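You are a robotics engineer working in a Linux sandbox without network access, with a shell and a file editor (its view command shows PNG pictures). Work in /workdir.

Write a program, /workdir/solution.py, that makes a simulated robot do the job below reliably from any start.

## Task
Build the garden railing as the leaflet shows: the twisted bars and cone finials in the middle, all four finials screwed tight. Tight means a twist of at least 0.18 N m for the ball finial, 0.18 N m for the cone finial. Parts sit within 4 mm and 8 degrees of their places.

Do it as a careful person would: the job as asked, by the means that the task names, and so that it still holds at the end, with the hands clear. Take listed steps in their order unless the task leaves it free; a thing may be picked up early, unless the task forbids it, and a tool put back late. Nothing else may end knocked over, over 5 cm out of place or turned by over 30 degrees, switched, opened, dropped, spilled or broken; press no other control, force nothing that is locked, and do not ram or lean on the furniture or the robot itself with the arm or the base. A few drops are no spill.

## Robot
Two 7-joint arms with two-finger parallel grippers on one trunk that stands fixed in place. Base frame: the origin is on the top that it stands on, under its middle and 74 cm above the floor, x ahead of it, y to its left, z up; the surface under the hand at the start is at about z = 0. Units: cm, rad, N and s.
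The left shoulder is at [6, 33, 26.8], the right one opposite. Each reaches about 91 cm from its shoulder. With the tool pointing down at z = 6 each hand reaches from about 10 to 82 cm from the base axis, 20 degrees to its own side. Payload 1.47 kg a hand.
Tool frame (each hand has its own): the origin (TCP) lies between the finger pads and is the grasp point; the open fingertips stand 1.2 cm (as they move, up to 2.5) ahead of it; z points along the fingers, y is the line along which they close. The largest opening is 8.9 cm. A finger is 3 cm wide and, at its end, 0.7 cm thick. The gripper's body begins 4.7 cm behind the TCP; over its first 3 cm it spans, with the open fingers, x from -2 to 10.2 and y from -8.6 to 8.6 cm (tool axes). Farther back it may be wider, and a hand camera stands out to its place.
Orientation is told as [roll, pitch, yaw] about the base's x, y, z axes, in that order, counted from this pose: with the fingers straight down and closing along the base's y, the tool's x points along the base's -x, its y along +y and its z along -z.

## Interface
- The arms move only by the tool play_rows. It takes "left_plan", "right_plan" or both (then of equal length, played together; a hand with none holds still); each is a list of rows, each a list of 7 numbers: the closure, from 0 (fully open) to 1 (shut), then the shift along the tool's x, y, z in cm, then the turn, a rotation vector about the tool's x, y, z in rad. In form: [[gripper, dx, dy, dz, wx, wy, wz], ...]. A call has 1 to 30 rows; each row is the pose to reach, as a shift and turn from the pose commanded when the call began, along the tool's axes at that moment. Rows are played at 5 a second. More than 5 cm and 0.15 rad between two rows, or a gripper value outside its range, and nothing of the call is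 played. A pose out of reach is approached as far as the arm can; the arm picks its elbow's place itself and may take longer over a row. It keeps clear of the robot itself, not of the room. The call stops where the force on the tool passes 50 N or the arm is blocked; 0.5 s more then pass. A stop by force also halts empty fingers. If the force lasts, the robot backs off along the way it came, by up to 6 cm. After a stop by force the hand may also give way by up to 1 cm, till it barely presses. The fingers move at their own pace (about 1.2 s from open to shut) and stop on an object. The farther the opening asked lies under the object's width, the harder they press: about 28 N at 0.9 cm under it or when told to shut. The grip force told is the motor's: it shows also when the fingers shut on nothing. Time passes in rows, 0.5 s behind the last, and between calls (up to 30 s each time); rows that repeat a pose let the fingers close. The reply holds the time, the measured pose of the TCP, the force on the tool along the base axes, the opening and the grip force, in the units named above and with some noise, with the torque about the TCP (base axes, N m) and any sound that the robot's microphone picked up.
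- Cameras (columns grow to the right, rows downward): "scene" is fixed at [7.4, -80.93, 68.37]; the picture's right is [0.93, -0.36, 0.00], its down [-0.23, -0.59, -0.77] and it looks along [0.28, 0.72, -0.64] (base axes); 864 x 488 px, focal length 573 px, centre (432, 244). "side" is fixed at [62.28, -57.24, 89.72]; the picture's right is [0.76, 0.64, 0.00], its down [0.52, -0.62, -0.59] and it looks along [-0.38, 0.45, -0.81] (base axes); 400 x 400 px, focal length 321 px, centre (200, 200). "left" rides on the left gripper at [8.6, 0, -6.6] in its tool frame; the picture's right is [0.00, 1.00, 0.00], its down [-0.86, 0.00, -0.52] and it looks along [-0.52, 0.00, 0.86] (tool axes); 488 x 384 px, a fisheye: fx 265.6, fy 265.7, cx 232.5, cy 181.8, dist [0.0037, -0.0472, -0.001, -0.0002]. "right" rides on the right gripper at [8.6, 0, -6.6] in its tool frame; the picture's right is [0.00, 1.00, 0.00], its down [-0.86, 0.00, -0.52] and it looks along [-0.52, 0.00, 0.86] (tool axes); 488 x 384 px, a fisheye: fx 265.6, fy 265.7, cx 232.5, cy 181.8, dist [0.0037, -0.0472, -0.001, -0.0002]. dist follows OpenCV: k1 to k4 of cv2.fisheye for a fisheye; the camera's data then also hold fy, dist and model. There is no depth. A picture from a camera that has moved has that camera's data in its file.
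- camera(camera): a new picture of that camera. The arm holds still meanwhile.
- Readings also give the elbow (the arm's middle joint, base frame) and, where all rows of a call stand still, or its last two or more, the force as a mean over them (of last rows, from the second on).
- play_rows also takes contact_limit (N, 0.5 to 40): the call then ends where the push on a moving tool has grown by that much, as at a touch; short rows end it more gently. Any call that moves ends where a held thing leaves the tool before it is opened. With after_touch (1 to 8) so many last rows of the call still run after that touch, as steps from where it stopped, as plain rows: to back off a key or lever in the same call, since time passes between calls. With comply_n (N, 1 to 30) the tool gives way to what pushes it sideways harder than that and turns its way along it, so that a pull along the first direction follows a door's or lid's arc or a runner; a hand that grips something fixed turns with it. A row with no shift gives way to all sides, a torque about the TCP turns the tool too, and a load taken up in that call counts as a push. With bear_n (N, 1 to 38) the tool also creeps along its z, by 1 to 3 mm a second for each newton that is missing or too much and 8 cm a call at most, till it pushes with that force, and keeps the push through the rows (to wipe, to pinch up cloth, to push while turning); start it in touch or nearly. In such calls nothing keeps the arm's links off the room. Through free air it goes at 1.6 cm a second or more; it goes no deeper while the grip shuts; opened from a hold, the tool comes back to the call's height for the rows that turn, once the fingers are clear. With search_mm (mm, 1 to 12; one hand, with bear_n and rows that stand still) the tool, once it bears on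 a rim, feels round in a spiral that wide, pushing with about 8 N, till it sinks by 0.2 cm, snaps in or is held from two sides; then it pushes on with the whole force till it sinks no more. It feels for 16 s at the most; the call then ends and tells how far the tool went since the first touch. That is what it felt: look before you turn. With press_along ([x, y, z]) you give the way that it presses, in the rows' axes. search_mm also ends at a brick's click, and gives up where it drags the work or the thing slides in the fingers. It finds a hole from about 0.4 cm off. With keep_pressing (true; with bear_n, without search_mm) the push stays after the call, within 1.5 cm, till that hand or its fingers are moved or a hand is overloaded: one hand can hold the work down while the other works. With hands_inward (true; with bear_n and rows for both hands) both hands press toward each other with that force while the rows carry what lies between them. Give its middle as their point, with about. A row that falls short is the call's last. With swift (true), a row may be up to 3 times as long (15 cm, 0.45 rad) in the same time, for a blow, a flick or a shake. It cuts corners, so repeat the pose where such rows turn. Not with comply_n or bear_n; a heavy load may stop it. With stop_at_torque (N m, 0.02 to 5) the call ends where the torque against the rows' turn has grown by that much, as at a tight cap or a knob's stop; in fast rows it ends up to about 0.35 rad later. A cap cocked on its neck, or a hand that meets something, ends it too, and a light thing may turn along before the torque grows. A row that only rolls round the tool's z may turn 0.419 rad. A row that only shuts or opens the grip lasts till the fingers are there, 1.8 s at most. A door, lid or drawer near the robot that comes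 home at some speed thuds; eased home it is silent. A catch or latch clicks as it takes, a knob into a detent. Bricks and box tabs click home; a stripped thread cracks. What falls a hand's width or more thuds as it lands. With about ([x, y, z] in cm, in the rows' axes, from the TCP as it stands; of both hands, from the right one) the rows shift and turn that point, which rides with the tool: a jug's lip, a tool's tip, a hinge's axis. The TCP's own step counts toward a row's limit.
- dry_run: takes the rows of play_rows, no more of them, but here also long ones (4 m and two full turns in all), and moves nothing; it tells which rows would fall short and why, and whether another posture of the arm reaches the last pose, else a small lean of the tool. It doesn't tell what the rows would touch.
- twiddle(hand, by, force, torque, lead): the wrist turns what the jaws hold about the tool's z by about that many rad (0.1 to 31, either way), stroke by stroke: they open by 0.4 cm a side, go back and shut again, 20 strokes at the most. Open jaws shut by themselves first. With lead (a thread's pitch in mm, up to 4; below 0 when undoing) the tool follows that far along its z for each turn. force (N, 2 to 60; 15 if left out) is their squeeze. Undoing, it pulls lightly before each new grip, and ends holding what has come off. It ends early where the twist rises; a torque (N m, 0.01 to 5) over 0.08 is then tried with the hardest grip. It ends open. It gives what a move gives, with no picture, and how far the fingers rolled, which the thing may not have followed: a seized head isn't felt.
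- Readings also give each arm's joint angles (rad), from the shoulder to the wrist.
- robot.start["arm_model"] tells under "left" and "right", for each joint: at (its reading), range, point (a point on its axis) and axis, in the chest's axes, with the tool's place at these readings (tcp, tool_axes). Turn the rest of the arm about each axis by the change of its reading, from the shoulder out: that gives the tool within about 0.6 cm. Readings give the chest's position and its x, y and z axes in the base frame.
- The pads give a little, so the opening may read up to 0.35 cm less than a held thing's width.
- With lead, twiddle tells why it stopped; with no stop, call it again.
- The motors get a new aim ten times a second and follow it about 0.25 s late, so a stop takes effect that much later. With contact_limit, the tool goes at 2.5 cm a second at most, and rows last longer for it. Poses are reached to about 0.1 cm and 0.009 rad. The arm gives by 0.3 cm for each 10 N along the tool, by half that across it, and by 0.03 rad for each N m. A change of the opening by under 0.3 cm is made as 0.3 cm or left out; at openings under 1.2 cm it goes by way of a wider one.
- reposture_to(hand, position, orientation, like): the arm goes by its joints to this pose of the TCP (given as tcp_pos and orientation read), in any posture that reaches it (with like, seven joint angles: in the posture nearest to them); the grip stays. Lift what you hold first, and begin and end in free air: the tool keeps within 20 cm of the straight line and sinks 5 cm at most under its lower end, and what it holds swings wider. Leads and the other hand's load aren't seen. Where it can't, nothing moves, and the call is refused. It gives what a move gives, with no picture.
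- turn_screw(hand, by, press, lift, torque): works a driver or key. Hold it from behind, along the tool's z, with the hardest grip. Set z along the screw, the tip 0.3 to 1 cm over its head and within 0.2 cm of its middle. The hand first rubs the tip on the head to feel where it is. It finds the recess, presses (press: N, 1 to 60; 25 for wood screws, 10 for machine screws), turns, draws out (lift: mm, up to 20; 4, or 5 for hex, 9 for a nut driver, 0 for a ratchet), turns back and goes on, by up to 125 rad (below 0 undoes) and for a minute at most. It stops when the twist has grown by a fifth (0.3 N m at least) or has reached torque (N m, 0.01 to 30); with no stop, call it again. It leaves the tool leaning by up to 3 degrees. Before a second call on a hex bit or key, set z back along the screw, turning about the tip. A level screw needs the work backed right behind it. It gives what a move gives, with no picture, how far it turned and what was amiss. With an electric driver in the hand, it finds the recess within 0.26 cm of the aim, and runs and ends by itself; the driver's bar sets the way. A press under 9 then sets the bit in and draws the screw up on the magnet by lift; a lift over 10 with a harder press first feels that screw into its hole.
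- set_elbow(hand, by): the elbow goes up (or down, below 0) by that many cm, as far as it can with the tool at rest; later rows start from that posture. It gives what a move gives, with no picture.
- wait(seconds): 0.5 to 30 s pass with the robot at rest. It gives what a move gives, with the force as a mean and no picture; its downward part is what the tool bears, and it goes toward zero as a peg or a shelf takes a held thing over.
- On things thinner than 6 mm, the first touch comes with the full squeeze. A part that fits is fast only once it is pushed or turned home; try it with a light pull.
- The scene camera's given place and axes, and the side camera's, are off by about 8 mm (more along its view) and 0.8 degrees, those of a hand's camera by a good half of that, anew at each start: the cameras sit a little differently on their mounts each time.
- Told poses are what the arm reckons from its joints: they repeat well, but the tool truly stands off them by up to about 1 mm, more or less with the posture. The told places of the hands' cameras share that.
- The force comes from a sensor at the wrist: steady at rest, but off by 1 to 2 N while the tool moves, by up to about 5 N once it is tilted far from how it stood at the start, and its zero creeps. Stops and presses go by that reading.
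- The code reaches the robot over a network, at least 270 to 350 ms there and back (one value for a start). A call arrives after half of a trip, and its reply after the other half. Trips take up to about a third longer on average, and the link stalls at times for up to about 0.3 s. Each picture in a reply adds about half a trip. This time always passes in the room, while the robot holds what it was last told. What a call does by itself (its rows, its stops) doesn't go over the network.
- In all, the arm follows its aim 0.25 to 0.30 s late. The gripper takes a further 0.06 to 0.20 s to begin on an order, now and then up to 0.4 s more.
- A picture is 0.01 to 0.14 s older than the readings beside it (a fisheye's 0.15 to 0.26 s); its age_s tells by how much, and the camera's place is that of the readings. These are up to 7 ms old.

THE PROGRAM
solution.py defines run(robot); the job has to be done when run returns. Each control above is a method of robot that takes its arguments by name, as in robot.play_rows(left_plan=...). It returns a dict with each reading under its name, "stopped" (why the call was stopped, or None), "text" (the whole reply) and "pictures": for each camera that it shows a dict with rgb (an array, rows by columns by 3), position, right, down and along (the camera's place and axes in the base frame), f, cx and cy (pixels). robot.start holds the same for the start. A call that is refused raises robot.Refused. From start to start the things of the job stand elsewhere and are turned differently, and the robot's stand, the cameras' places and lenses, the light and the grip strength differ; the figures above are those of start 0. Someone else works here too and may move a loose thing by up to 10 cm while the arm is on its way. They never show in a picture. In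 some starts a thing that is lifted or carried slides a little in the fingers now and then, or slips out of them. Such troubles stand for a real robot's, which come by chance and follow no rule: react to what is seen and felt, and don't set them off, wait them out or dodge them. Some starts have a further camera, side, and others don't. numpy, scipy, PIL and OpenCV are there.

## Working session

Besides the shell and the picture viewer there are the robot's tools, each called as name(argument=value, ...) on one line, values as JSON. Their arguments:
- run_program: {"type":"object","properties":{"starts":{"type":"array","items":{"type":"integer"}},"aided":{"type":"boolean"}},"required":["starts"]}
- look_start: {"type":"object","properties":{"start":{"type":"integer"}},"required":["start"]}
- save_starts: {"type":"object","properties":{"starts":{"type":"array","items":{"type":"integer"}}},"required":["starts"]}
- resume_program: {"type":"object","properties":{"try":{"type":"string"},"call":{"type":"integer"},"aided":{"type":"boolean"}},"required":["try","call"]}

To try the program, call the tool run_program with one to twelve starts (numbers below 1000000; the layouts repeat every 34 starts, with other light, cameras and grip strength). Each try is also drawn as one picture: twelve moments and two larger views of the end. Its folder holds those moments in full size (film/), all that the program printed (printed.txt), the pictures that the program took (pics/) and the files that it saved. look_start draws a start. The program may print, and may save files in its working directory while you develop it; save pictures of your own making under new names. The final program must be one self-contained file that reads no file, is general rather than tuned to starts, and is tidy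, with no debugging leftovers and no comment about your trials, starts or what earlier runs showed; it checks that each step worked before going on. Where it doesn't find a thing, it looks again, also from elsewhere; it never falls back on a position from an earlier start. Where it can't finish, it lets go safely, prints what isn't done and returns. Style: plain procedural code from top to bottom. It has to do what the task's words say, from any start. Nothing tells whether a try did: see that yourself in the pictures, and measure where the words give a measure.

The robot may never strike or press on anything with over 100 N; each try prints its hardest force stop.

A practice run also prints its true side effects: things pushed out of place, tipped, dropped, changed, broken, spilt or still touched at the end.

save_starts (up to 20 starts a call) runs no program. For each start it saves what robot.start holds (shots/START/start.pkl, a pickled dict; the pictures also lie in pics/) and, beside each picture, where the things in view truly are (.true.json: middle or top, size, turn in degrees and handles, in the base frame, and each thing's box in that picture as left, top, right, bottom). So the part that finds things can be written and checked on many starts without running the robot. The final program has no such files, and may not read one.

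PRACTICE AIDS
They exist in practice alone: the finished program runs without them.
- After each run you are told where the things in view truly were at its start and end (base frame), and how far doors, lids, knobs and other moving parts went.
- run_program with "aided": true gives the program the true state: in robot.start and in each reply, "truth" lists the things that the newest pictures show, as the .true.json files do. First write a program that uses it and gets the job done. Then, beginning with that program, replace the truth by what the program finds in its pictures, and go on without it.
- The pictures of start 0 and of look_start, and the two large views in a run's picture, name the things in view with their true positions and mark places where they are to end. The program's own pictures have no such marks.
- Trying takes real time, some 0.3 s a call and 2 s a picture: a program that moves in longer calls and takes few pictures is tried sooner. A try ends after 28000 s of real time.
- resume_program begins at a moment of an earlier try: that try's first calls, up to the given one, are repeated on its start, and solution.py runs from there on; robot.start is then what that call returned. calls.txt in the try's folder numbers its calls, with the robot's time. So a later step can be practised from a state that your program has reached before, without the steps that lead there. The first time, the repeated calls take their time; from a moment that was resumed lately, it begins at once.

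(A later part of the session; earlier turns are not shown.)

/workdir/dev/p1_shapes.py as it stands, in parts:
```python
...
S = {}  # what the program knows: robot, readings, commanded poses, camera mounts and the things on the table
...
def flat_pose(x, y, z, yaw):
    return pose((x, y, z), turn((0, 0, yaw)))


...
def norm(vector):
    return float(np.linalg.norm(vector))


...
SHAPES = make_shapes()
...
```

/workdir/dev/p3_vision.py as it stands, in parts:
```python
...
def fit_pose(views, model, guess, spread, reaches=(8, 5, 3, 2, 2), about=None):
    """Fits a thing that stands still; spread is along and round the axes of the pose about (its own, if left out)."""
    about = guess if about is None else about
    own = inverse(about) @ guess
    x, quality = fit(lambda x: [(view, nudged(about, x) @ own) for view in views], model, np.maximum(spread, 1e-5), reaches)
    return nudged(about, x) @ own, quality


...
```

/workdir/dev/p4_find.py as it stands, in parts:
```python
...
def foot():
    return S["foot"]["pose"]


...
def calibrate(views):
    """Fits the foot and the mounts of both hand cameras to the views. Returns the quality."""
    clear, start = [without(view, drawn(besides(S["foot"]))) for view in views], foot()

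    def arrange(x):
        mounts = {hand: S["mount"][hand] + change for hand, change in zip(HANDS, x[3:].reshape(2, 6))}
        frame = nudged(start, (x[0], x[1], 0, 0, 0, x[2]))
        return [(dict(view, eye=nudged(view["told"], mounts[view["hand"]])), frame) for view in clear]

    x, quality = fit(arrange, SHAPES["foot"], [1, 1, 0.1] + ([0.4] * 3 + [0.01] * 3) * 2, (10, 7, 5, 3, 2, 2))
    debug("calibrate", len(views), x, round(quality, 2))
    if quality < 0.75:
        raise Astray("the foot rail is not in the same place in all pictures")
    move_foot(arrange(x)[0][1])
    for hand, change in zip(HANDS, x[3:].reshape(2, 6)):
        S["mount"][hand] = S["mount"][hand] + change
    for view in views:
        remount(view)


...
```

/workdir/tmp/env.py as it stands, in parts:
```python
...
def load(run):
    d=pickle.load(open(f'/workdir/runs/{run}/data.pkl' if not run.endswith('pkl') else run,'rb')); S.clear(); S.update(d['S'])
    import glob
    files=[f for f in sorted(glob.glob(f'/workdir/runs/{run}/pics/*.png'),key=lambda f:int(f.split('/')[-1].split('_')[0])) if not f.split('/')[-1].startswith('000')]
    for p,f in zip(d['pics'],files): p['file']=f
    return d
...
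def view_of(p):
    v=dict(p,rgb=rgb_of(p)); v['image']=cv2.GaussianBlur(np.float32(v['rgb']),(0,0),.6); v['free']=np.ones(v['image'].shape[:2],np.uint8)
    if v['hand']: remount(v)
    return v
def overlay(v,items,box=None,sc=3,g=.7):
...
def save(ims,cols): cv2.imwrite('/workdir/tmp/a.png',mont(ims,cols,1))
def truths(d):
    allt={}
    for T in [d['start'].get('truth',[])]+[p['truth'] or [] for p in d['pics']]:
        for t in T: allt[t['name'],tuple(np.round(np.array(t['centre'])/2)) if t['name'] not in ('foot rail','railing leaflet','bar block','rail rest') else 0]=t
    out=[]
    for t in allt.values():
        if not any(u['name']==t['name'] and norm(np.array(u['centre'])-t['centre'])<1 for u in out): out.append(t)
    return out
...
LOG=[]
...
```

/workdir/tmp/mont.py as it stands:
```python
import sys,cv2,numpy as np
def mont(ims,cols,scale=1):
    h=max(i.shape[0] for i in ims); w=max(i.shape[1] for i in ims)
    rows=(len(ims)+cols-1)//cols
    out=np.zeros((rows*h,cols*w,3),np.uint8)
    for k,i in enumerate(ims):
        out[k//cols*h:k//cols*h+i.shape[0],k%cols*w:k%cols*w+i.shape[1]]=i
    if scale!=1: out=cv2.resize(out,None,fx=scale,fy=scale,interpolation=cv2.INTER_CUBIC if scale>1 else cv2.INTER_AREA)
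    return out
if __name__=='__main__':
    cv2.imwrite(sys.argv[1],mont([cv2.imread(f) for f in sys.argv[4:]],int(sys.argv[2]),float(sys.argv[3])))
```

```bash
cd /workdir; ls runs/013_start138 runs/013_start137 | head -20; grep -v -e identify -e parked runs/013_start136/log.txt | cut -c1-260 | head -30; echo; grep -v -e identify -e parked runs/013_start157/log.txt | cut -c1-200 | sed -n 1,75p
```

```text
runs/013_start137:
calls.txt
data.pkl
film
film.png
log.txt
pics
printed.txt
solution.py

runs/013_start138:
log.txt
pics
printed.txt
solution.py
[35 p8] calibrate 8 [ 0.104  0.149 -0.025  0.073  0.503 -0.224 -0.007 -0.003 -0.013 -0.08   0.57   0.66  -0.001 -0.003  0.005] 0.91
[35 p8] block 1.65 0.63
[35 p8] bar -7.5 [0.69, 0.94]
[35 p8] bar -2.5 [0.83, 0.72]
[35 p8] bar 2.5 [0.65, 0.8]
[35 p8] bar 7.5 [0.81, 0.81]
[35 p8] rail straight 0.92 [0.69, 0.69, 0.66, 0.66] [ 38.357 -28.461   1.362] 0.05
[35 p8] rail scrolled 0.91 [0.76, 0.77, 0.74, 0.66] [ 50.21  -27.663   0.113] 0.02
[96 p20] calibrate 20 [ 0.024  0.051  0.    -0.005 -0.11   0.086 -0.001 -0.     0.001 -0.008 -0.194  0.224 -0.002 -0.    -0.001] 0.72
[139 p28] calibrate 8 [ 0.121  0.181 -0.028  0.161 -0.004 -0.008  0.    -0.004  0.     0.173  0.244 -0.055  0.004 -0.003  0.001] 0.91
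[139 p28] block 1.63 0.66
[139 p28] bar -7.5 [0.69, 0.92]
[139 p28] bar -2.5 [0.83, 0.71]
[139 p28] bar 2.5 [0.68, 0.79]
[139 p28] bar 7.5 [0.83, 0.79]
[139 p28] rail straight 0.92 [0.68, 0.67, 0.64, 0.64] [ 38.305 -28.546   1.304] 0.08
[139 p28] rail scrolled 0.92 [0.78, 0.77, 0.79, 0.7] [ 50.1   -27.743   0.207] 0.25
[199 p40] calibrate 20 [ 0.013  0.031  0.003 -0.153 -0.053  0.098 -0.     0.003  0.001 -0.173 -0.441  0.282 -0.007  0.001 -0.001] 0.73
[244 p48] calibrate 8 [ 0.115  0.164 -0.026  0.041  0.056  0.023  0.001 -0.    -0.001 -0.017  0.005  0.108  0.     0.001 -0.001] 0.92
[244 p48] block 1.64 0.61
[244 p48] bar -7.5 [0.72, 0.94]
[244 p48] bar -2.5 [0.85, 0.77]
[244 p48] bar 2.5 [0.65, 0.82]
[244 p48] bar 7.5 [0.84, 0.79]
[244 p48] rail straight 0.92 [0.68, 0.69, 0.66, 0.68] [ 38.371 -28.511   1.33 ] 0.04
[244 p48] rail scrolled 0.92 [0.81, 0.8, 0.78, 0.68] [ 50.182 -27.755   0.093] 0.02
[305 p60] calibrate 20 [ 0.01   0.04   0.001 -0.203 -0.081  0.086 -0.001  0.003  0.002 -0.207 -0.445  0.176 -0.007  0.002 -0.   ] 0.72

[36 p8] calibrate 8 [-0.385 -0.077 -0.007 -0.129  0.768  0.428 -0.004  0.002  0.01  -0.003  0.48  -0.318 -0.005  0.005  0.003] 0.94
[36 p8] block 1.6 0.67
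[36 p8] bar -7.5 [0.69, 0.9]
[36 p8] bar -2.5 [0.75, 0.72]
[36 p8] bar 2.5 [0.52, 0.76]
[36 p8] bar 7.5 [0.73, 0.7]
[36 p8] rail straight 0.89 [0.63, 0.68, 0.67, 0.64] [ 33.345 -44.172   1.319] 0.01
[36 p8] rail scrolled 0.83 [0.66, 0.66, 0.52, 0.59] [ 39.785 -44.285   1.019] 0.01
[96 p20] calibrate 20 [ 0.016 -0.185  0.     0.042 -0.011  0.195  0.    -0.001  0.     0.463 -0.06   0.016  0.001 -0.008 -0.002] 0.78
[96 p20] block 1.66 0.68
[96 p20] bar -7.5 [0.44, 0.85]
[96 p20] bar -2.5 [0.7, 0.55]
[96 p20] bar 2.5 [0.49, 0.85]
[96 p20] bar 7.5 [0.77, 0.74]
[96 p20] rail straight 0.89 [0.57, 0.59, 0.53, 0.55] [ 33.499 -43.944   1.594] 0.08
[96 p20] rail scrolled 0.8 [0.64, 0.66, 0.61, 0.53] [ 39.793 -44.079   1.286] 0.02
[111 p22] block 1.71 0.71
[111 p22] bar -7.5 [0.55, 0.83]
[111 p22] bar -2.5 [0.7, 0.59]
[111 p22] bar 2.5 [0.61, 0.79]
[111 p22] bar 7.5 [0.78, 0.63]
[111 p22] rail straight 0.89 [0.57, 0.59, 0.53, 0.55] [ 33.499 -43.944   1.594] 0.08
[111 p22] rail scrolled 0.8 [0.64, 0.66, 0.61, 0.53] [ 39.793 -44.079   1.286] 0.02
[111 p22] stock [('leaflet', array([ 61.3, -11.1,   0. ]), 0.0), ('foot', array([ 30.9, -13.8,   0. ]), 0.0), ('block', array([42., 15., -0.]), 0.0), ('plain', array([40.2,  7.7,  0.8]), 0.01), ('plai
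[111 p22] PLAN twisted -4.0 left 7.4 0 False [43.957 22.257  0.8  ]
[126 p23] refit twisted [0.085 0.13  0.   ] 0.02 0.81 1
[130 p24] refit twisted [-0.153  0.073 -0.   ] 0.02 0.75 1
[130 p24]    TRUE twisted bar [43.9, 22.3, 10.3] [0.8, 19.8] -105.0 0
[136 p24] grip [43.83, 22.19, 17.0] [-0.003, 0.016, -1.829] F [0.8, -0.3, 0.3] gap 0.8
[152 p26] held twisted [ 0.243 -0.157  0.     0.01   0.013 -0.   ] 0.69
[152 p26] held twisted [ 0.243 -0.157  0.     0.01   0.013 -0.   ] 0.69
[152 p26] railing [ 0.008 -0.015] 0.98
[161 p26] over [-0.008 -0.007]
[163 p26] MOVE [35.92, -13.73, 20.81] [-0.011, -0.014, -1.625] F [-0.1, -0.2, -2.0] gap 0.8
[163 p26] gauge 0.01 [-0.1 -0.2 -2. ]
[171 p28] held twisted [-0.118  0.032  0.    -0.005 -0.01  -0.   ] 0.71
[171 p28] held twisted [-0.118  0.032  0.    -0.005 -0.01  -0.   ] 0.71
[171 p28] railing [0.005 0.002] 0.98
[180 p28] over [0.016 0.005]
[180 p28]    TRUE twisted bar [35.0, -13.9, 14.4] [4.9, 24.0] -94.0 1
[183 p28] in -0.84 [35.05, -13.89, 19.97] [-0.009, -0.002, -1.635] F [0.2, 0.2, -2.0] gap 0.8
[188 p28] down -0.02 [35.05, -13.94, 17.39] [-0.009, -0.002, -1.635] F [0.0, -0.7, -1.7] gap 0.8
[193 p29] railing [-0.012  0.055] 0.99
[193 p29] check twisted [0. 0. 0.] 0.0
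[193 p29] check twisted [-0.   0.   0.7] 0.0
[193 p29] check twisted [-0.   0.   1.4] 0.0
[193 p29] check twisted [-0.   0.   2.1] 0.0
[193 p29] check twisted [-0.   0.   2.8] 0.0
[193 p29] check twisted [-0.   0.   3.5] 0.0
[193 p29]    TRUE twisted bar [34.9, -13.9, 10.7] [1.2, 20.2] -93.0 0
[198 p30] railing [ 0.011 -0.034] 0.96
[198 p30] check twisted [0. 0. 0.] 0.0
[198 p30] check twisted [-0.   0.   0.7] 0.0
[198 p30] check twisted [ 0.005 -0.002  1.381] 0.46
[198 p30] check twisted [-0.     0.002  2.035] 0.35
[198 p30] check twisted [-0.002  0.002  2.765] 0.17
[198 p30] check twisted [ 0.005 -0.001  3.444] 0.21
[198 p30]    TRUE twisted bar [34.9, -13.9, 10.7] [1.2, 20.2] -93.0 0
[198 p30] ASTRAY the twisted bar is not in its seat
[230 p38] railing [-0.06   0.115] 0.91
[230 p38] block 1.64 0.69
[230 p38] bar -7.5 [0.64, 0.85]
[230 p38] bar -2.5 [0.76, 0.73]
[230 p38] bar 2.5 [0.58, 0.82]
[230 p38] bar 7.5 [0.25, 0.29]
[230 p38] rail straight 0.9 [0.73, 0.73, 0.7, 0.71] [ 33.379 -44.224   1.205] 0.01
[230 p38] rail scrolled 0.83 [0.74, 0.74, 0.63, 0.69] [ 39.826 -44.308   1.066] 0.04
[244 p40] block 1.69 0.7
[244 p40] bar -7.5 [0.42, 0.82]
[244 p40] bar -2.5 [0.73, 0.79]
[244 p40] bar 2.5 [0.62, 0.71]
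[244 p40] bar 7.5 [0.21, 0.21]
[244 p40] rail straight 0.9 [0.73, 0.73, 0.7, 0.71] [ 33.379 -44.224   1.205] 0.01
[244 p40] rail scrolled 0.82 [0.74, 0.74, 0.63, 0.69] [ 39.826 -44.308   1.066] 0.04
[244 p40] short of ['twisted']
```

```bash
cd /workdir; cat > tmp/t1.py <<'EOF'
exec(open('/workdir/tmp/env.py').read())
np.set_printoptions(precision=2,suppress=True,linewidth=200)
for r in sys.argv[1:]:
    d=load(f'013_start{r}'); n=40 if r=='136' else 0
    views=[view_of(p) for p in d['pics'][n:n+20]]
    T={t['name']:t for t in truths(d)}['foot rail']
    S['foot']['pose']=flat_pose(*T['centre'][:2],0,np.radians(T['yaw'])); S['things']=[S['foot']]
    for k in range(2):
        try: calibrate(views)
        except Astray: pass
        print(LOG[-1], S['mount'])
    for v in views:
        q0=fit_pose([v],SHAPES['foot'],foot(),[1e-5]*6,(2,))[1]
        f,q=fit_pose([v],SHAPES['foot'],foot(),(.3,.3,.3,.01,.01,.01),(4,3,2,2))
        print(v['hand'][0],v['label'],round(q0,2),round(q,2),(f[:3,3]-foot()[:3,3]), 'd',round(norm(v['eye'][:3,3]-foot()[:3,3])),v['joints'][v['hand']])
    save([overlay(v,[(SHAPES['foot'],foot())],sc=1) for v in views[8:]],4)
EOF
python3 tmp/t1.py 136
```

```text
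('calibrate', 20, array([ 0.1 , -0.02,  0.01, -0.2 , -0.08,  0.09, -0.  ,  0.  ,  0.  , -0.21, -0.45,  0.17, -0.01,  0.  , -0.  ]), 0.72) {'left': array([ 0.28,  0.56, -0.21, -0.01, -0.01, -0.01]), 'right': array([ 0.08,  0.82,  0.71,  0.  , -0.01,  0.01])}
('calibrate', 20, array([ 0.1 , -0.02,  0.01, -0.2 , -0.08,  0.09, -0.  ,  0.  ,  0.  , -0.21, -0.45,  0.17, -0.01,  0.  , -0.  ]), 0.72) {'left': array([ 0.28,  0.56, -0.21, -0.01, -0.01, -0.01]), 'right': array([ 0.08,  0.82,  0.71,  0.  , -0.01,  0.01])}
l over 0.87 0.95 [-0.1  -0.01 -0.01] d 51 [ 0.24 -0.43  0.45  1.84  0.25  1.77 -2.45]
l over 0.78 0.85 [-0.08  0.07  0.08] d 54 [ 0.17  0.07  0.12  1.4   0.07  1.74 -2.24]
l over 0.86 0.93 [-0.04  0.    0.12] d 52 [-0.6  -0.71  0.51  1.98  0.43  1.8  -1.68]
l over 0.85 0.94 [-0.08  0.03  0.08] d 57 [ 0.48 -0.09  0.07  1.61 -0.05  1.54  0.55]
r over 0.85 0.92 [-0.14 -0.08  0.11] d 50 [ 0.22 -0.43  0.47  1.84  0.25  1.77 -2.46]
r over 0.74 0.79 [-0.    0.04  0.04] d 54 [ 0.18  0.07  0.1   1.39  0.08  1.75 -2.24]
r over 0.87 1.0 [ 0.01 -0.03  0.22] d 52 [-0.61 -0.71  0.51  1.98  0.43  1.8  -1.68]
r over 0.83 0.95 [-0.06 -0.1   0.17] d 56 [ 0.51 -0.09  0.03  1.61 -0.05  1.54  0.54]
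r cal 0.4 0.81 [0.16 0.05 0.17] d 27 [ 0.59  0.14  0.01  2.05  0.23  1.4  -2.74]
r cal 0.43 0.88 [ 0.03 -0.1   0.08] d 27 [ 0.91 -0.03  0.29  2.25 -0.1   0.89 -1.97]
r cal 0.27 0.88 [-0.08 -0.28  0.22] d 27 [ 1.15 -0.56  0.02  2.85 -0.45  0.5   0.04]
r cal 0.26 0.87 [-0.32 -0.21  0.14] d 27 [ 1.21 -0.68  0.06  2.92 -0.68  0.77  1.58]
r cal 0.3 0.8 [-0.06 -0.24  0.26] d 27 [ 1.09  0.05  0.02  2.13 -0.    0.96  0.68]
r cal 0.47 0.85 [-0.34 -0.1   0.13] d 27 [ 1.28 -0.29  0.07  2.54 -0.55  0.95  2.7 ]
l cal 0.43 0.95 [-0.09  0.19  0.05] d 28 [ 0.78  0.42  0.05  1.68  0.32  1.42 -2.48]
l cal 0.5 0.93 [-0.06  0.13 -0.02] d 28 [ 0.95 -0.56 -0.    2.73 -0.1   0.92 -2.2 ]
l cal 0.25 0.97 [-0.17  0.12  0.13] d 28 [ 0.66  0.05 -0.03  2.14  0.43  1.21 -1.43]
l cal 0.37 0.95 [-0.2   0.09  0.07] d 28 [ 1.25 -0.56  0.04  2.9  -0.7   0.43  1.18]
l cal 0.42 0.92 [-0.16 -0.02  0.07] d 28 [ 0.74 -0.26  0.02  2.47  0.    0.94  0.35]
l cal 0.66 0.93 [ 0.03 -0.04  0.08] d 28 [ 0.99  0.34  0.    1.72 -0.07  1.53  2.16]
```

```bash
cd /workdir; sed -i 's/    if quality < 0.75:/    if quality < 0.6:/' dev/p4_find.py; sed -i "s/for k in range(2):/for k in range(3):/; s/, 'd',round.*$/)/" tmp/t1.py; python3 tmp/t1.py 136
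```

```text
('calibrate', 20, array([ 0.1 , -0.02,  0.01, -0.2 , -0.08,  0.09, -0.  ,  0.  ,  0.  , -0.21, -0.45,  0.17, -0.01,  0.  , -0.  ]), 0.72) {'left': array([ 0.07,  0.47, -0.12, -0.01, -0.  , -0.01]), 'right': array([-0.13,  0.37,  0.89, -0.  , -0.  ,  0.01])}
('calibrate', 20, array([-0.,  0., -0., -0., -0., -0., -0.,  0.,  0.,  0., -0.,  0., -0.,  0., -0.]), 0.72) {'left': array([ 0.07,  0.47, -0.12, -0.01, -0.  , -0.01]), 'right': array([-0.13,  0.37,  0.89, -0.  , -0.  ,  0.01])}
('calibrate', 20, array([-0.,  0.,  0.,  0.,  0.,  0.,  0., -0.,  0.,  0., -0., -0.,  0., -0.,  0.]), 0.72) {'left': array([ 0.07,  0.47, -0.12, -0.01, -0.  , -0.01]), 'right': array([-0.13,  0.37,  0.89, -0.  , -0.  ,  0.01])}
l over 0.93 0.95 [-0.   -0.04 -0.12]
l over 0.87 0.88 [0.01 0.01 0.09]
l over 0.94 0.94 [0.04 0.01 0.06]
l over 0.93 0.93 [-0.    0.05  0.05]
r over 0.5 0.91 [-0.03 -0.2  -0.08]
r over 0.46 0.73 [ 0.02 -0.19 -0.02]
r over 0.91 1.0 [ 0.01 -0.12 -0.07]
r over 0.93 0.95 [ 0.04 -0.07  0.09]
r cal 0.52 0.82 [ 0.02 -0.14 -0.02]
r cal 0.47 0.89 [ 0.06 -0.26 -0.23]
r cal 0.79 0.87 [-0.01 -0.08 -0.07]
r cal 0.7 0.86 [ 0.01 -0.04 -0.07]
r cal 0.63 0.81 [ 0.09 -0.07 -0.04]
r cal 0.37 0.86 [ 0.05 -0.16 -0.06]
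l cal 0.81 0.96 [-0.03  0.07 -0.02]
l cal 0.61 0.93 [ 0.04  0.01 -0.15]
l cal 0.95 0.98 [-0.03  0.05  0.  ]
l cal 0.7 0.95 [ 0.02  0.11 -0.05]
l cal 0.85 0.93 [-0.03  0.06 -0.01]
l cal 0.91 0.94 [0.02 0.02 0.02]
```

```bash
cd /workdir; F='-e identify -e parked -e "] rail " -e "] block" -e "] bar " -e stock -e check -e "short of"'; for r in 139 137; do echo == $r; eval grep -v $F runs/013_start$r/log.txt | cut -c1-170 | sed -n 3,42p; done
```

```text
== 139
[113 p21] PLAN twisted -4.0 left 7.2 0 False [45.124 27.814  0.8  ]
[129 p22] refit twisted [-0.103  0.034  0.   ] 0.01 0.85 1
[132 p23] refit twisted [-0.06  0.07  0.  ] 0.02 0.86 1
[132 p23]    TRUE twisted bar [45.0, 27.7, 10.3] [0.8, 19.8] -96.0 0
[138 p23] grip [45.05, 27.66, 16.97] [-0.009, 0.016, -1.682] F [0.3, 0.1, -0.3] gap 0.81
[155 p25] held twisted [ 0.03  -0.116  0.     0.002 -0.017 -0.   ] 0.84
[155 p25] held twisted [ 0.03  -0.116  0.     0.002 -0.017 -0.   ] 0.84
[155 p25] railing [ 0.042 -0.04 ] 0.92
[164 p25] over [ 0.052 -0.017]
[167 p25] MOVE [17.98, -8.77, 20.78] [-0.002, 0.016, 1.646] F [0.5, 0.0, -1.8] gap 0.81
[167 p25] gauge 0.01 [ 0.5  0.  -1.8]
[175 p27] held twisted [ 0.045  0.006  0.     0.001 -0.002  0.   ] 0.81
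[175 p27] held twisted [ 0.045  0.006  0.     0.001 -0.002  0.   ] 0.81
[175 p27] railing [-0.003 -0.005] 0.87
[184 p27] over [-0.013 -0.013]
[184 p27]    TRUE twisted bar [18.9, -8.9, 14.5] [4.9, 24.0] 95.0 0
[188 p27] in -0.78 [18.84, -8.78, 20.0] [-0.004, 0.016, 1.643] F [0.7, -0.1, -2.2] gap 0.81
[192 p27] down 0.18 [18.87, -8.82, 17.56] [-0.004, 0.016, 1.643] F [0.5, 0.0, -1.8] gap 0.81
[197 p28] railing [0.023 0.033] 0.85
[197 p28]    TRUE twisted bar [18.9, -8.7, 10.7] [1.2, 20.2] 94.0 0
[197 p28] PLAN twisted -4.0 left 7.2 0 False [19.011 -8.664  2.519]
[208 p29] refit twisted [0. 0. 0.] 0.0 0.0 1
[208 p29] ASTRAY the twisted bar is not where it was
[240 p37] railing [-0.068  0.017] 0.92
[295 p43] option failed [ 2.829 47.5   28.762] 2.5999992370605467
[295 p43] option failed [-8.437 47.5   26.815] 2.5999992370605467
[295 p43] option failed [ 1.171 47.5   28.762] 2.5999992370605467
[295 p43] option failed [-12.575  47.5    33.662] 2.5999992370605467
[313 p45] option failed [ 9.38  -7.68  26.815] 5.56345825958252
[313 p45] option failed [12.437 -0.3   26.815] 2.9150869369506838
[313 p45] option failed [ -8.306 -10.606  33.662] 1.9503115394222208
[313 p45] option failed [  2.    -10.737  26.815] 3.2818935470581057
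[381 p51] option failed [ -8.437 -24.2    26.815] 7.309316414605326
[503 p62] PLAN twisted -4.0 left 7.2 0 False [44.029 17.738  0.8  ]
[521 p63] refit twisted [-0.101  0.032  0.   ] 0.0 0.97 1
[525 p64] refit twisted [ 0.048 -0.04  -0.   ] 0.0 0.0 1
[525 p64] ASTRAY the twisted bar is not where it was
[565 p72] railing [-0.008 -0.001] 0.89
[633 p78] option failed [ 1.414 46.914 28.762] 3.010681892852074
[633 p78] option failed [ 0.54  47.5   44.598] 2.081450653076172
== 137
[111 p22] PLAN twisted -4.0 left 7.4 0 False [47.351 32.58   0.8  ]
[125 p23] refit twisted [0.065 0.087 0.   ] 0.02 0.74 1
[128 p24] refit twisted [-0.109  0.09  -0.   ] 0.01 0.72 1
[128 p24]    TRUE twisted bar [47.3, 32.7, 10.3] [0.8, 19.8] -125.0 0
[134 p24] grip [47.2, 32.6, 16.99] [0.004, 0.013, -2.178] F [-0.3, -0.1, 0.2] gap 0.79
[149 p26] held twisted [ 0.26  -0.056  0.    -0.003  0.058  0.   ] 0.64
[149 p26] held twisted [ 0.26  -0.056  0.    -0.003  0.058  0.   ] 0.64
[149 p26] railing [-0.001  0.038] 0.98
[155 p26] MOVE [32.47, -3.48, 23.19] [0.002, -0.057, -1.829] F [-0.5, 0.1, -1.7] gap 0.79
[160 p26] MOVE [32.45, -3.47, 23.18] [0.002, -0.057, -1.829] F [-0.3, -0.1, -1.7] gap 0.79
[160 p26] gauge 2.4 [-0.3 -0.1 -1.7]
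[167 p28] held twisted [-0.184 -0.005  0.     0.003 -0.065  0.   ] 0.85
[167 p28] held twisted [-0.184 -0.005  0.     0.003 -0.065  0.   ] 0.85
[167 p28] railing [-0.004 -0.013] 0.97
[177 p28] over [-0.022  0.074]
[177 p28]    TRUE twisted bar [31.6, -3.3, 14.4] [4.9, 23.9] -106.0 0
[180 p28] in -0.77 [31.43, -3.48, 22.41] [0.004, 0.005, -1.829] F [-0.6, -0.5, -1.6] gap 0.79
[185 p28] down 0.02 [31.47, -3.56, 19.8] [0.004, 0.005, -1.829] F [-0.2, 0.1, -1.4] gap 0.79
[190 p29] railing [0.038 0.044] 0.98
[190 p29]    TRUE twisted bar [31.5, -3.4, 10.7] [1.2, 20.2] -106.0 0
[194 p30] railing [-0.032 -0.114] 0.97
[194 p30]    TRUE twisted bar [31.5, -3.4, 10.7] [1.2, 20.2] -106.0 0
[194 p30] ASTRAY the twisted bar is not in its seat
[226 p38] railing [0.019 0.005] 0.94
[300 p45] option failed [ 2.829 52.5   28.762] 1.3051893234252931
[300 p45] option failed [-8.437 52.5   26.815] 2.5999992370605467
[300 p45] option failed [ 1.684 52.5   36.68 ] 2.4697458267211916
[300 p45] option failed [-5.38  45.12  26.815] 4.930374155190606
[446 p63] PLAN twisted -4.0 left 7.4 0 False [41.687 24.354  0.8  ]
[463 p64] refit twisted [-0.043 -0.089  0.   ] 0.01 0.96 1
[467 p65] refit twisted [0. 0. 0.] 0.01 0.0 1
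[467 p65] ASTRAY the twisted bar is not where it was
[504 p73] railing [-0.006  0.009] 0.92
[578 p80] option failed [ 1.171 52.5   28.762] 2.5999992370605467
[578 p80] option failed [-12.575  52.5    33.662] 2.5999992370605467
[578 p80] option failed [ 0.54  52.5   44.598] 2.5999992370605467
[578 p80] option failed [ 1.414 51.914 28.762] 3.579205993652344
[740 p98] PLAN twisted -4.0 left 7.4 0 False [41.705 24.353  0.8  ]
[766 p99] refit twisted [0.01  0.045 0.   ] 0.01 0.75 1
[770 p100] refit twisted [0. 0. 0.] 0.01 0.0 1
```

```bash
cd /workdir; grep -H -e gauge -e ASTRAY runs/013_*/log.txt | grep -v "not where it was" | cut -c10-120; tail -n 3 runs/013_start{138,142,144,153}/printed.txt; tail -qn 1 runs/013_start{138,142,144,153}/log.txt | cut -c1-150; free -m; grep -A8 "PLAN" runs/013_start137/log.txt | tail -12 | cut -c1-200
```

```text
start137/log.txt:[160 p26] gauge 2.4 [-0.3 -0.1 -1.7]
start137/log.txt:[194 p30] ASTRAY the twisted bar is not in its seat
start137/log.txt:[1365 p171] ASTRAY the part has left the fingers
start138/log.txt:[167 p26] gauge -0.01 [ 0.1  0.  -1.9]
start138/log.txt:[201 p30] ASTRAY the twisted bar is not in its seat
start139/log.txt:[167 p25] gauge 0.01 [ 0.5  0.  -1.8]
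start140/log.txt:[159 p25] gauge -0.01 [ 0.5  0.5 -1.4]
start140/log.txt:[194 p29] ASTRAY the twisted bar is not in its seat
start140/log.txt:[416 p57] gauge 1.76 [-0.2  0.1 -1.6]
start140/log.txt:[451 p61] gauge 0.19 [ 0.3  0.6 -1.2]
start140/log.txt:[487 p65] gauge -0.01 [ 0.5  0.1 -1.6]
start140/log.txt:[523 p69] gauge 0.01 [-0.1  0.2 -1.7]
start140/log.txt:[560 p73] gauge 0.03 [-0.2 -0.1 -1.6]
start140/log.txt:[578 p75] ASTRAY the twisted bar does not go in
start141/log.txt:[161 p26] gauge 2.19 [-0.4  0.1 -1.7]
start141/log.txt:[520 p67] gauge 1.95 [-1.6  0.5 -1.5]
start141/log.txt:[559 p71] gauge -0.02 [-1.4  0.1 -1.8]
start141/log.txt:[1002 p112] gauge 1.89 [-1.3  0.3 -2.4]
start141/log.txt:[1038 p116] gauge 0.03 [-1.3  0.2 -2. ]
start141/log.txt:[1074 p120] gauge -0.01 [-1.1  0.2 -0.3]
start141/log.txt:[1111 p124] gauge 0.04 [-1.1 -0.1 -2.3]
start141/log.txt:[1148 p128] gauge -0.01 [-1.2  0.1 -2.2]
start141/log.txt:[1166 p130] ASTRAY the twisted bar does not go in
start142/log.txt:[165 p25] gauge 0.01 [-0.1  0.3 -1.4]
start142/log.txt:[201 p29] ASTRAY the twisted bar is not in its seat
start142/log.txt:[293 p43] gauge 1.98 [ 0.2  0.2 -1.5]
start142/log.txt:[325 p47] gauge 0.03 [ 0.3  0.3 -1.5]
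start142/log.txt:[356 p51] gauge 0.0 [ 0.2  0.5 -1.6]
start142/log.txt:[387 p55] gauge -0.03 [ 0.2  0.4 -1.5]
start144/log.txt:[154 p26] gauge 2.41 [ 0.   0.  -1.9]
start144/log.txt:[196 p30] ASTRAY the twisted bar is not in its seat
start144/log.txt:[295 p44] gauge 1.97 [-0.3  0.  -1.9]
start144/log.txt:[326 p48] gauge -0.01 [-0.4  0.3 -2. ]
start144/log.txt:[357 p52] gauge 0.19 [ 0.3 -1.1 -1.5]
start144/log.txt:[386 p56] gauge 1.48 [ 0.1 -0.7 -1.7]
start145/log.txt:[154 p26] gauge 0.01 [ 0.1  0.5 -0.5]
start145/log.txt:[189 p30] ASTRAY the twisted bar is not in its seat
start145/log.txt:[442 p61] gauge 4.88 [-0.3  1.2 -1.4]
start145/log.txt:[482 p65] ASTRAY the twisted bar is not in its seat
start145/log.txt:[818 p102] gauge 1.92 [-1.9  0.5 -1.5]
start145/log.txt:[853 p106] gauge 0.13 [ 0.   0.1 -1.8]
start145/log.txt:[888 p110] gauge -0.08 [-0.8  0.5 -0.5]
start145/log.txt:[919 p114] gauge 4.03 [ 0.4  1.7 -2. ]
start145/log.txt:[953 p118] gauge -0.09 [-1.1  0.4  0. ]
start145/log.txt:[967 p120] ASTRAY the twisted bar does not go in
start153/log.txt:[170 p26] gauge 0.01 [-0.3  0.4 -1.5]
start153/log.txt:[205 p30] ASTRAY the twisted bar is not in its seat
start157/log.txt:[163 p26] gauge 0.01 [-0.1 -0.2 -2. ]
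start157/log.txt:[198 p30] ASTRAY the twisted bar is not in its seat
start157/log.txt:[442 p61] gauge 1.94 [-0.2 -0.9 -1.9]
start157/log.txt:[479 p65] gauge -0.04 [-0.2 -0.9 -1.8]
start157/log.txt:[514 p69] gauge 0.04 [-0.2 -0.5 -1.6]
start157/log.txt:[549 p73] gauge -0.0 [-0.3 -0.4 -1.8]
start157/log.txt:[585 p77] gauge -0.01 [ 0.3 -0.3 -1.5]
start157/log.txt:[601 p79] ASTRAY the twisted bar does not go in
start158/log.txt:[164 p24] gauge 0.03 [-0.2  0.2 -1.5]
start158/log.txt:[207 p28] ASTRAY the twisted bar is not in its seat
start158/log.txt:[528 p64] gauge 2.02 [ 0.2  0.  -0.6]
start158/log.txt:[564 p68] gauge 0.03 [ 0.2 -0.3 -1.6]
start158/log.txt:[601 p72] gauge -0.04 [-0.2 -1.8 -2.1]
start158/log.txt:[637 p76] gauge 0.05 [-1.6 -1.4 -1.4]
start158/log.txt:[669 p80] gauge 3.7 [-1.4  0.2 -2.2]
start158/log.txt:[685 p82] ASTRAY the twisted bar does not go in
start158/log.txt:[1055 p119] gauge 1.94 [-0.1 -0.4 -2. ]
start158/log.txt:[1096 p123] gauge -0.01 [-0.2 -0.6 -2. ]
start158/log.txt:[1137 p127] gauge 0.02 [-0.2 -0.3 -2. ]
start158/log.txt:[1178 p131] gauge 0.02 [ 0.  -0.4 -2. ]
start158/log.txt:[1217 p135] gauge -0.03 [-0.4 -0.3 -1.9]
start158/log.txt:[1233 p137] ASTRAY the twisted bar does not go in
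==> runs/013_start138/printed.txt <==
the twisted bar is not in its seat; looking again

==> runs/013_start142/printed.txt <==
the twisted bar is not in its seat; looking again

==> runs/013_start144/printed.txt <==
the twisted bar is not in its seat; looking again

==> runs/013_start153/printed.txt <==
the twisted bar is not in its seat; looking again
[341 p48] parked right True
[387 p55] gauge -0.03 [ 0.2  0.4 -1.5]
[386 p56] gauge 1.48 [ 0.1 -0.7 -1.7]
[338 p47] short of ['twisted']
               total        used        free      shared  buff/cache   available
Mem:            3984         359        3495          13         354        3625
Swap:              0           0           0
[1097 p143] bar -7.5 [0.8, 0.84]
[1097 p143] bar -2.5 [0.81, 0.81]
--
[1334 p169] PLAN twisted -4.0 right 7.1 0 False [41.67  24.356  0.8  ]
[1348 p170] refit twisted [-0.136  0.137  0.   ] 0.01 0.88 1
[1352 p171] refit twisted [-0.129 -0.085  0.   ] 0.01 1.0 1
[1352 p171]    TRUE twisted bar [41.6, 24.4, 10.3] [0.8, 19.8] -125.0 0
[1359 p171] grip [41.58, 24.51, 17.07] [-0.004, -0.009, -2.18] F [0.5, -0.3, 0.7] gap 0.79
[1365 p171] ASTRAY the part has left the fingers
[1389 p175] parked right True
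[1404 p179] railing [0.005 0.006] 0.89
[1404 p179] block 1.7 0.74
```

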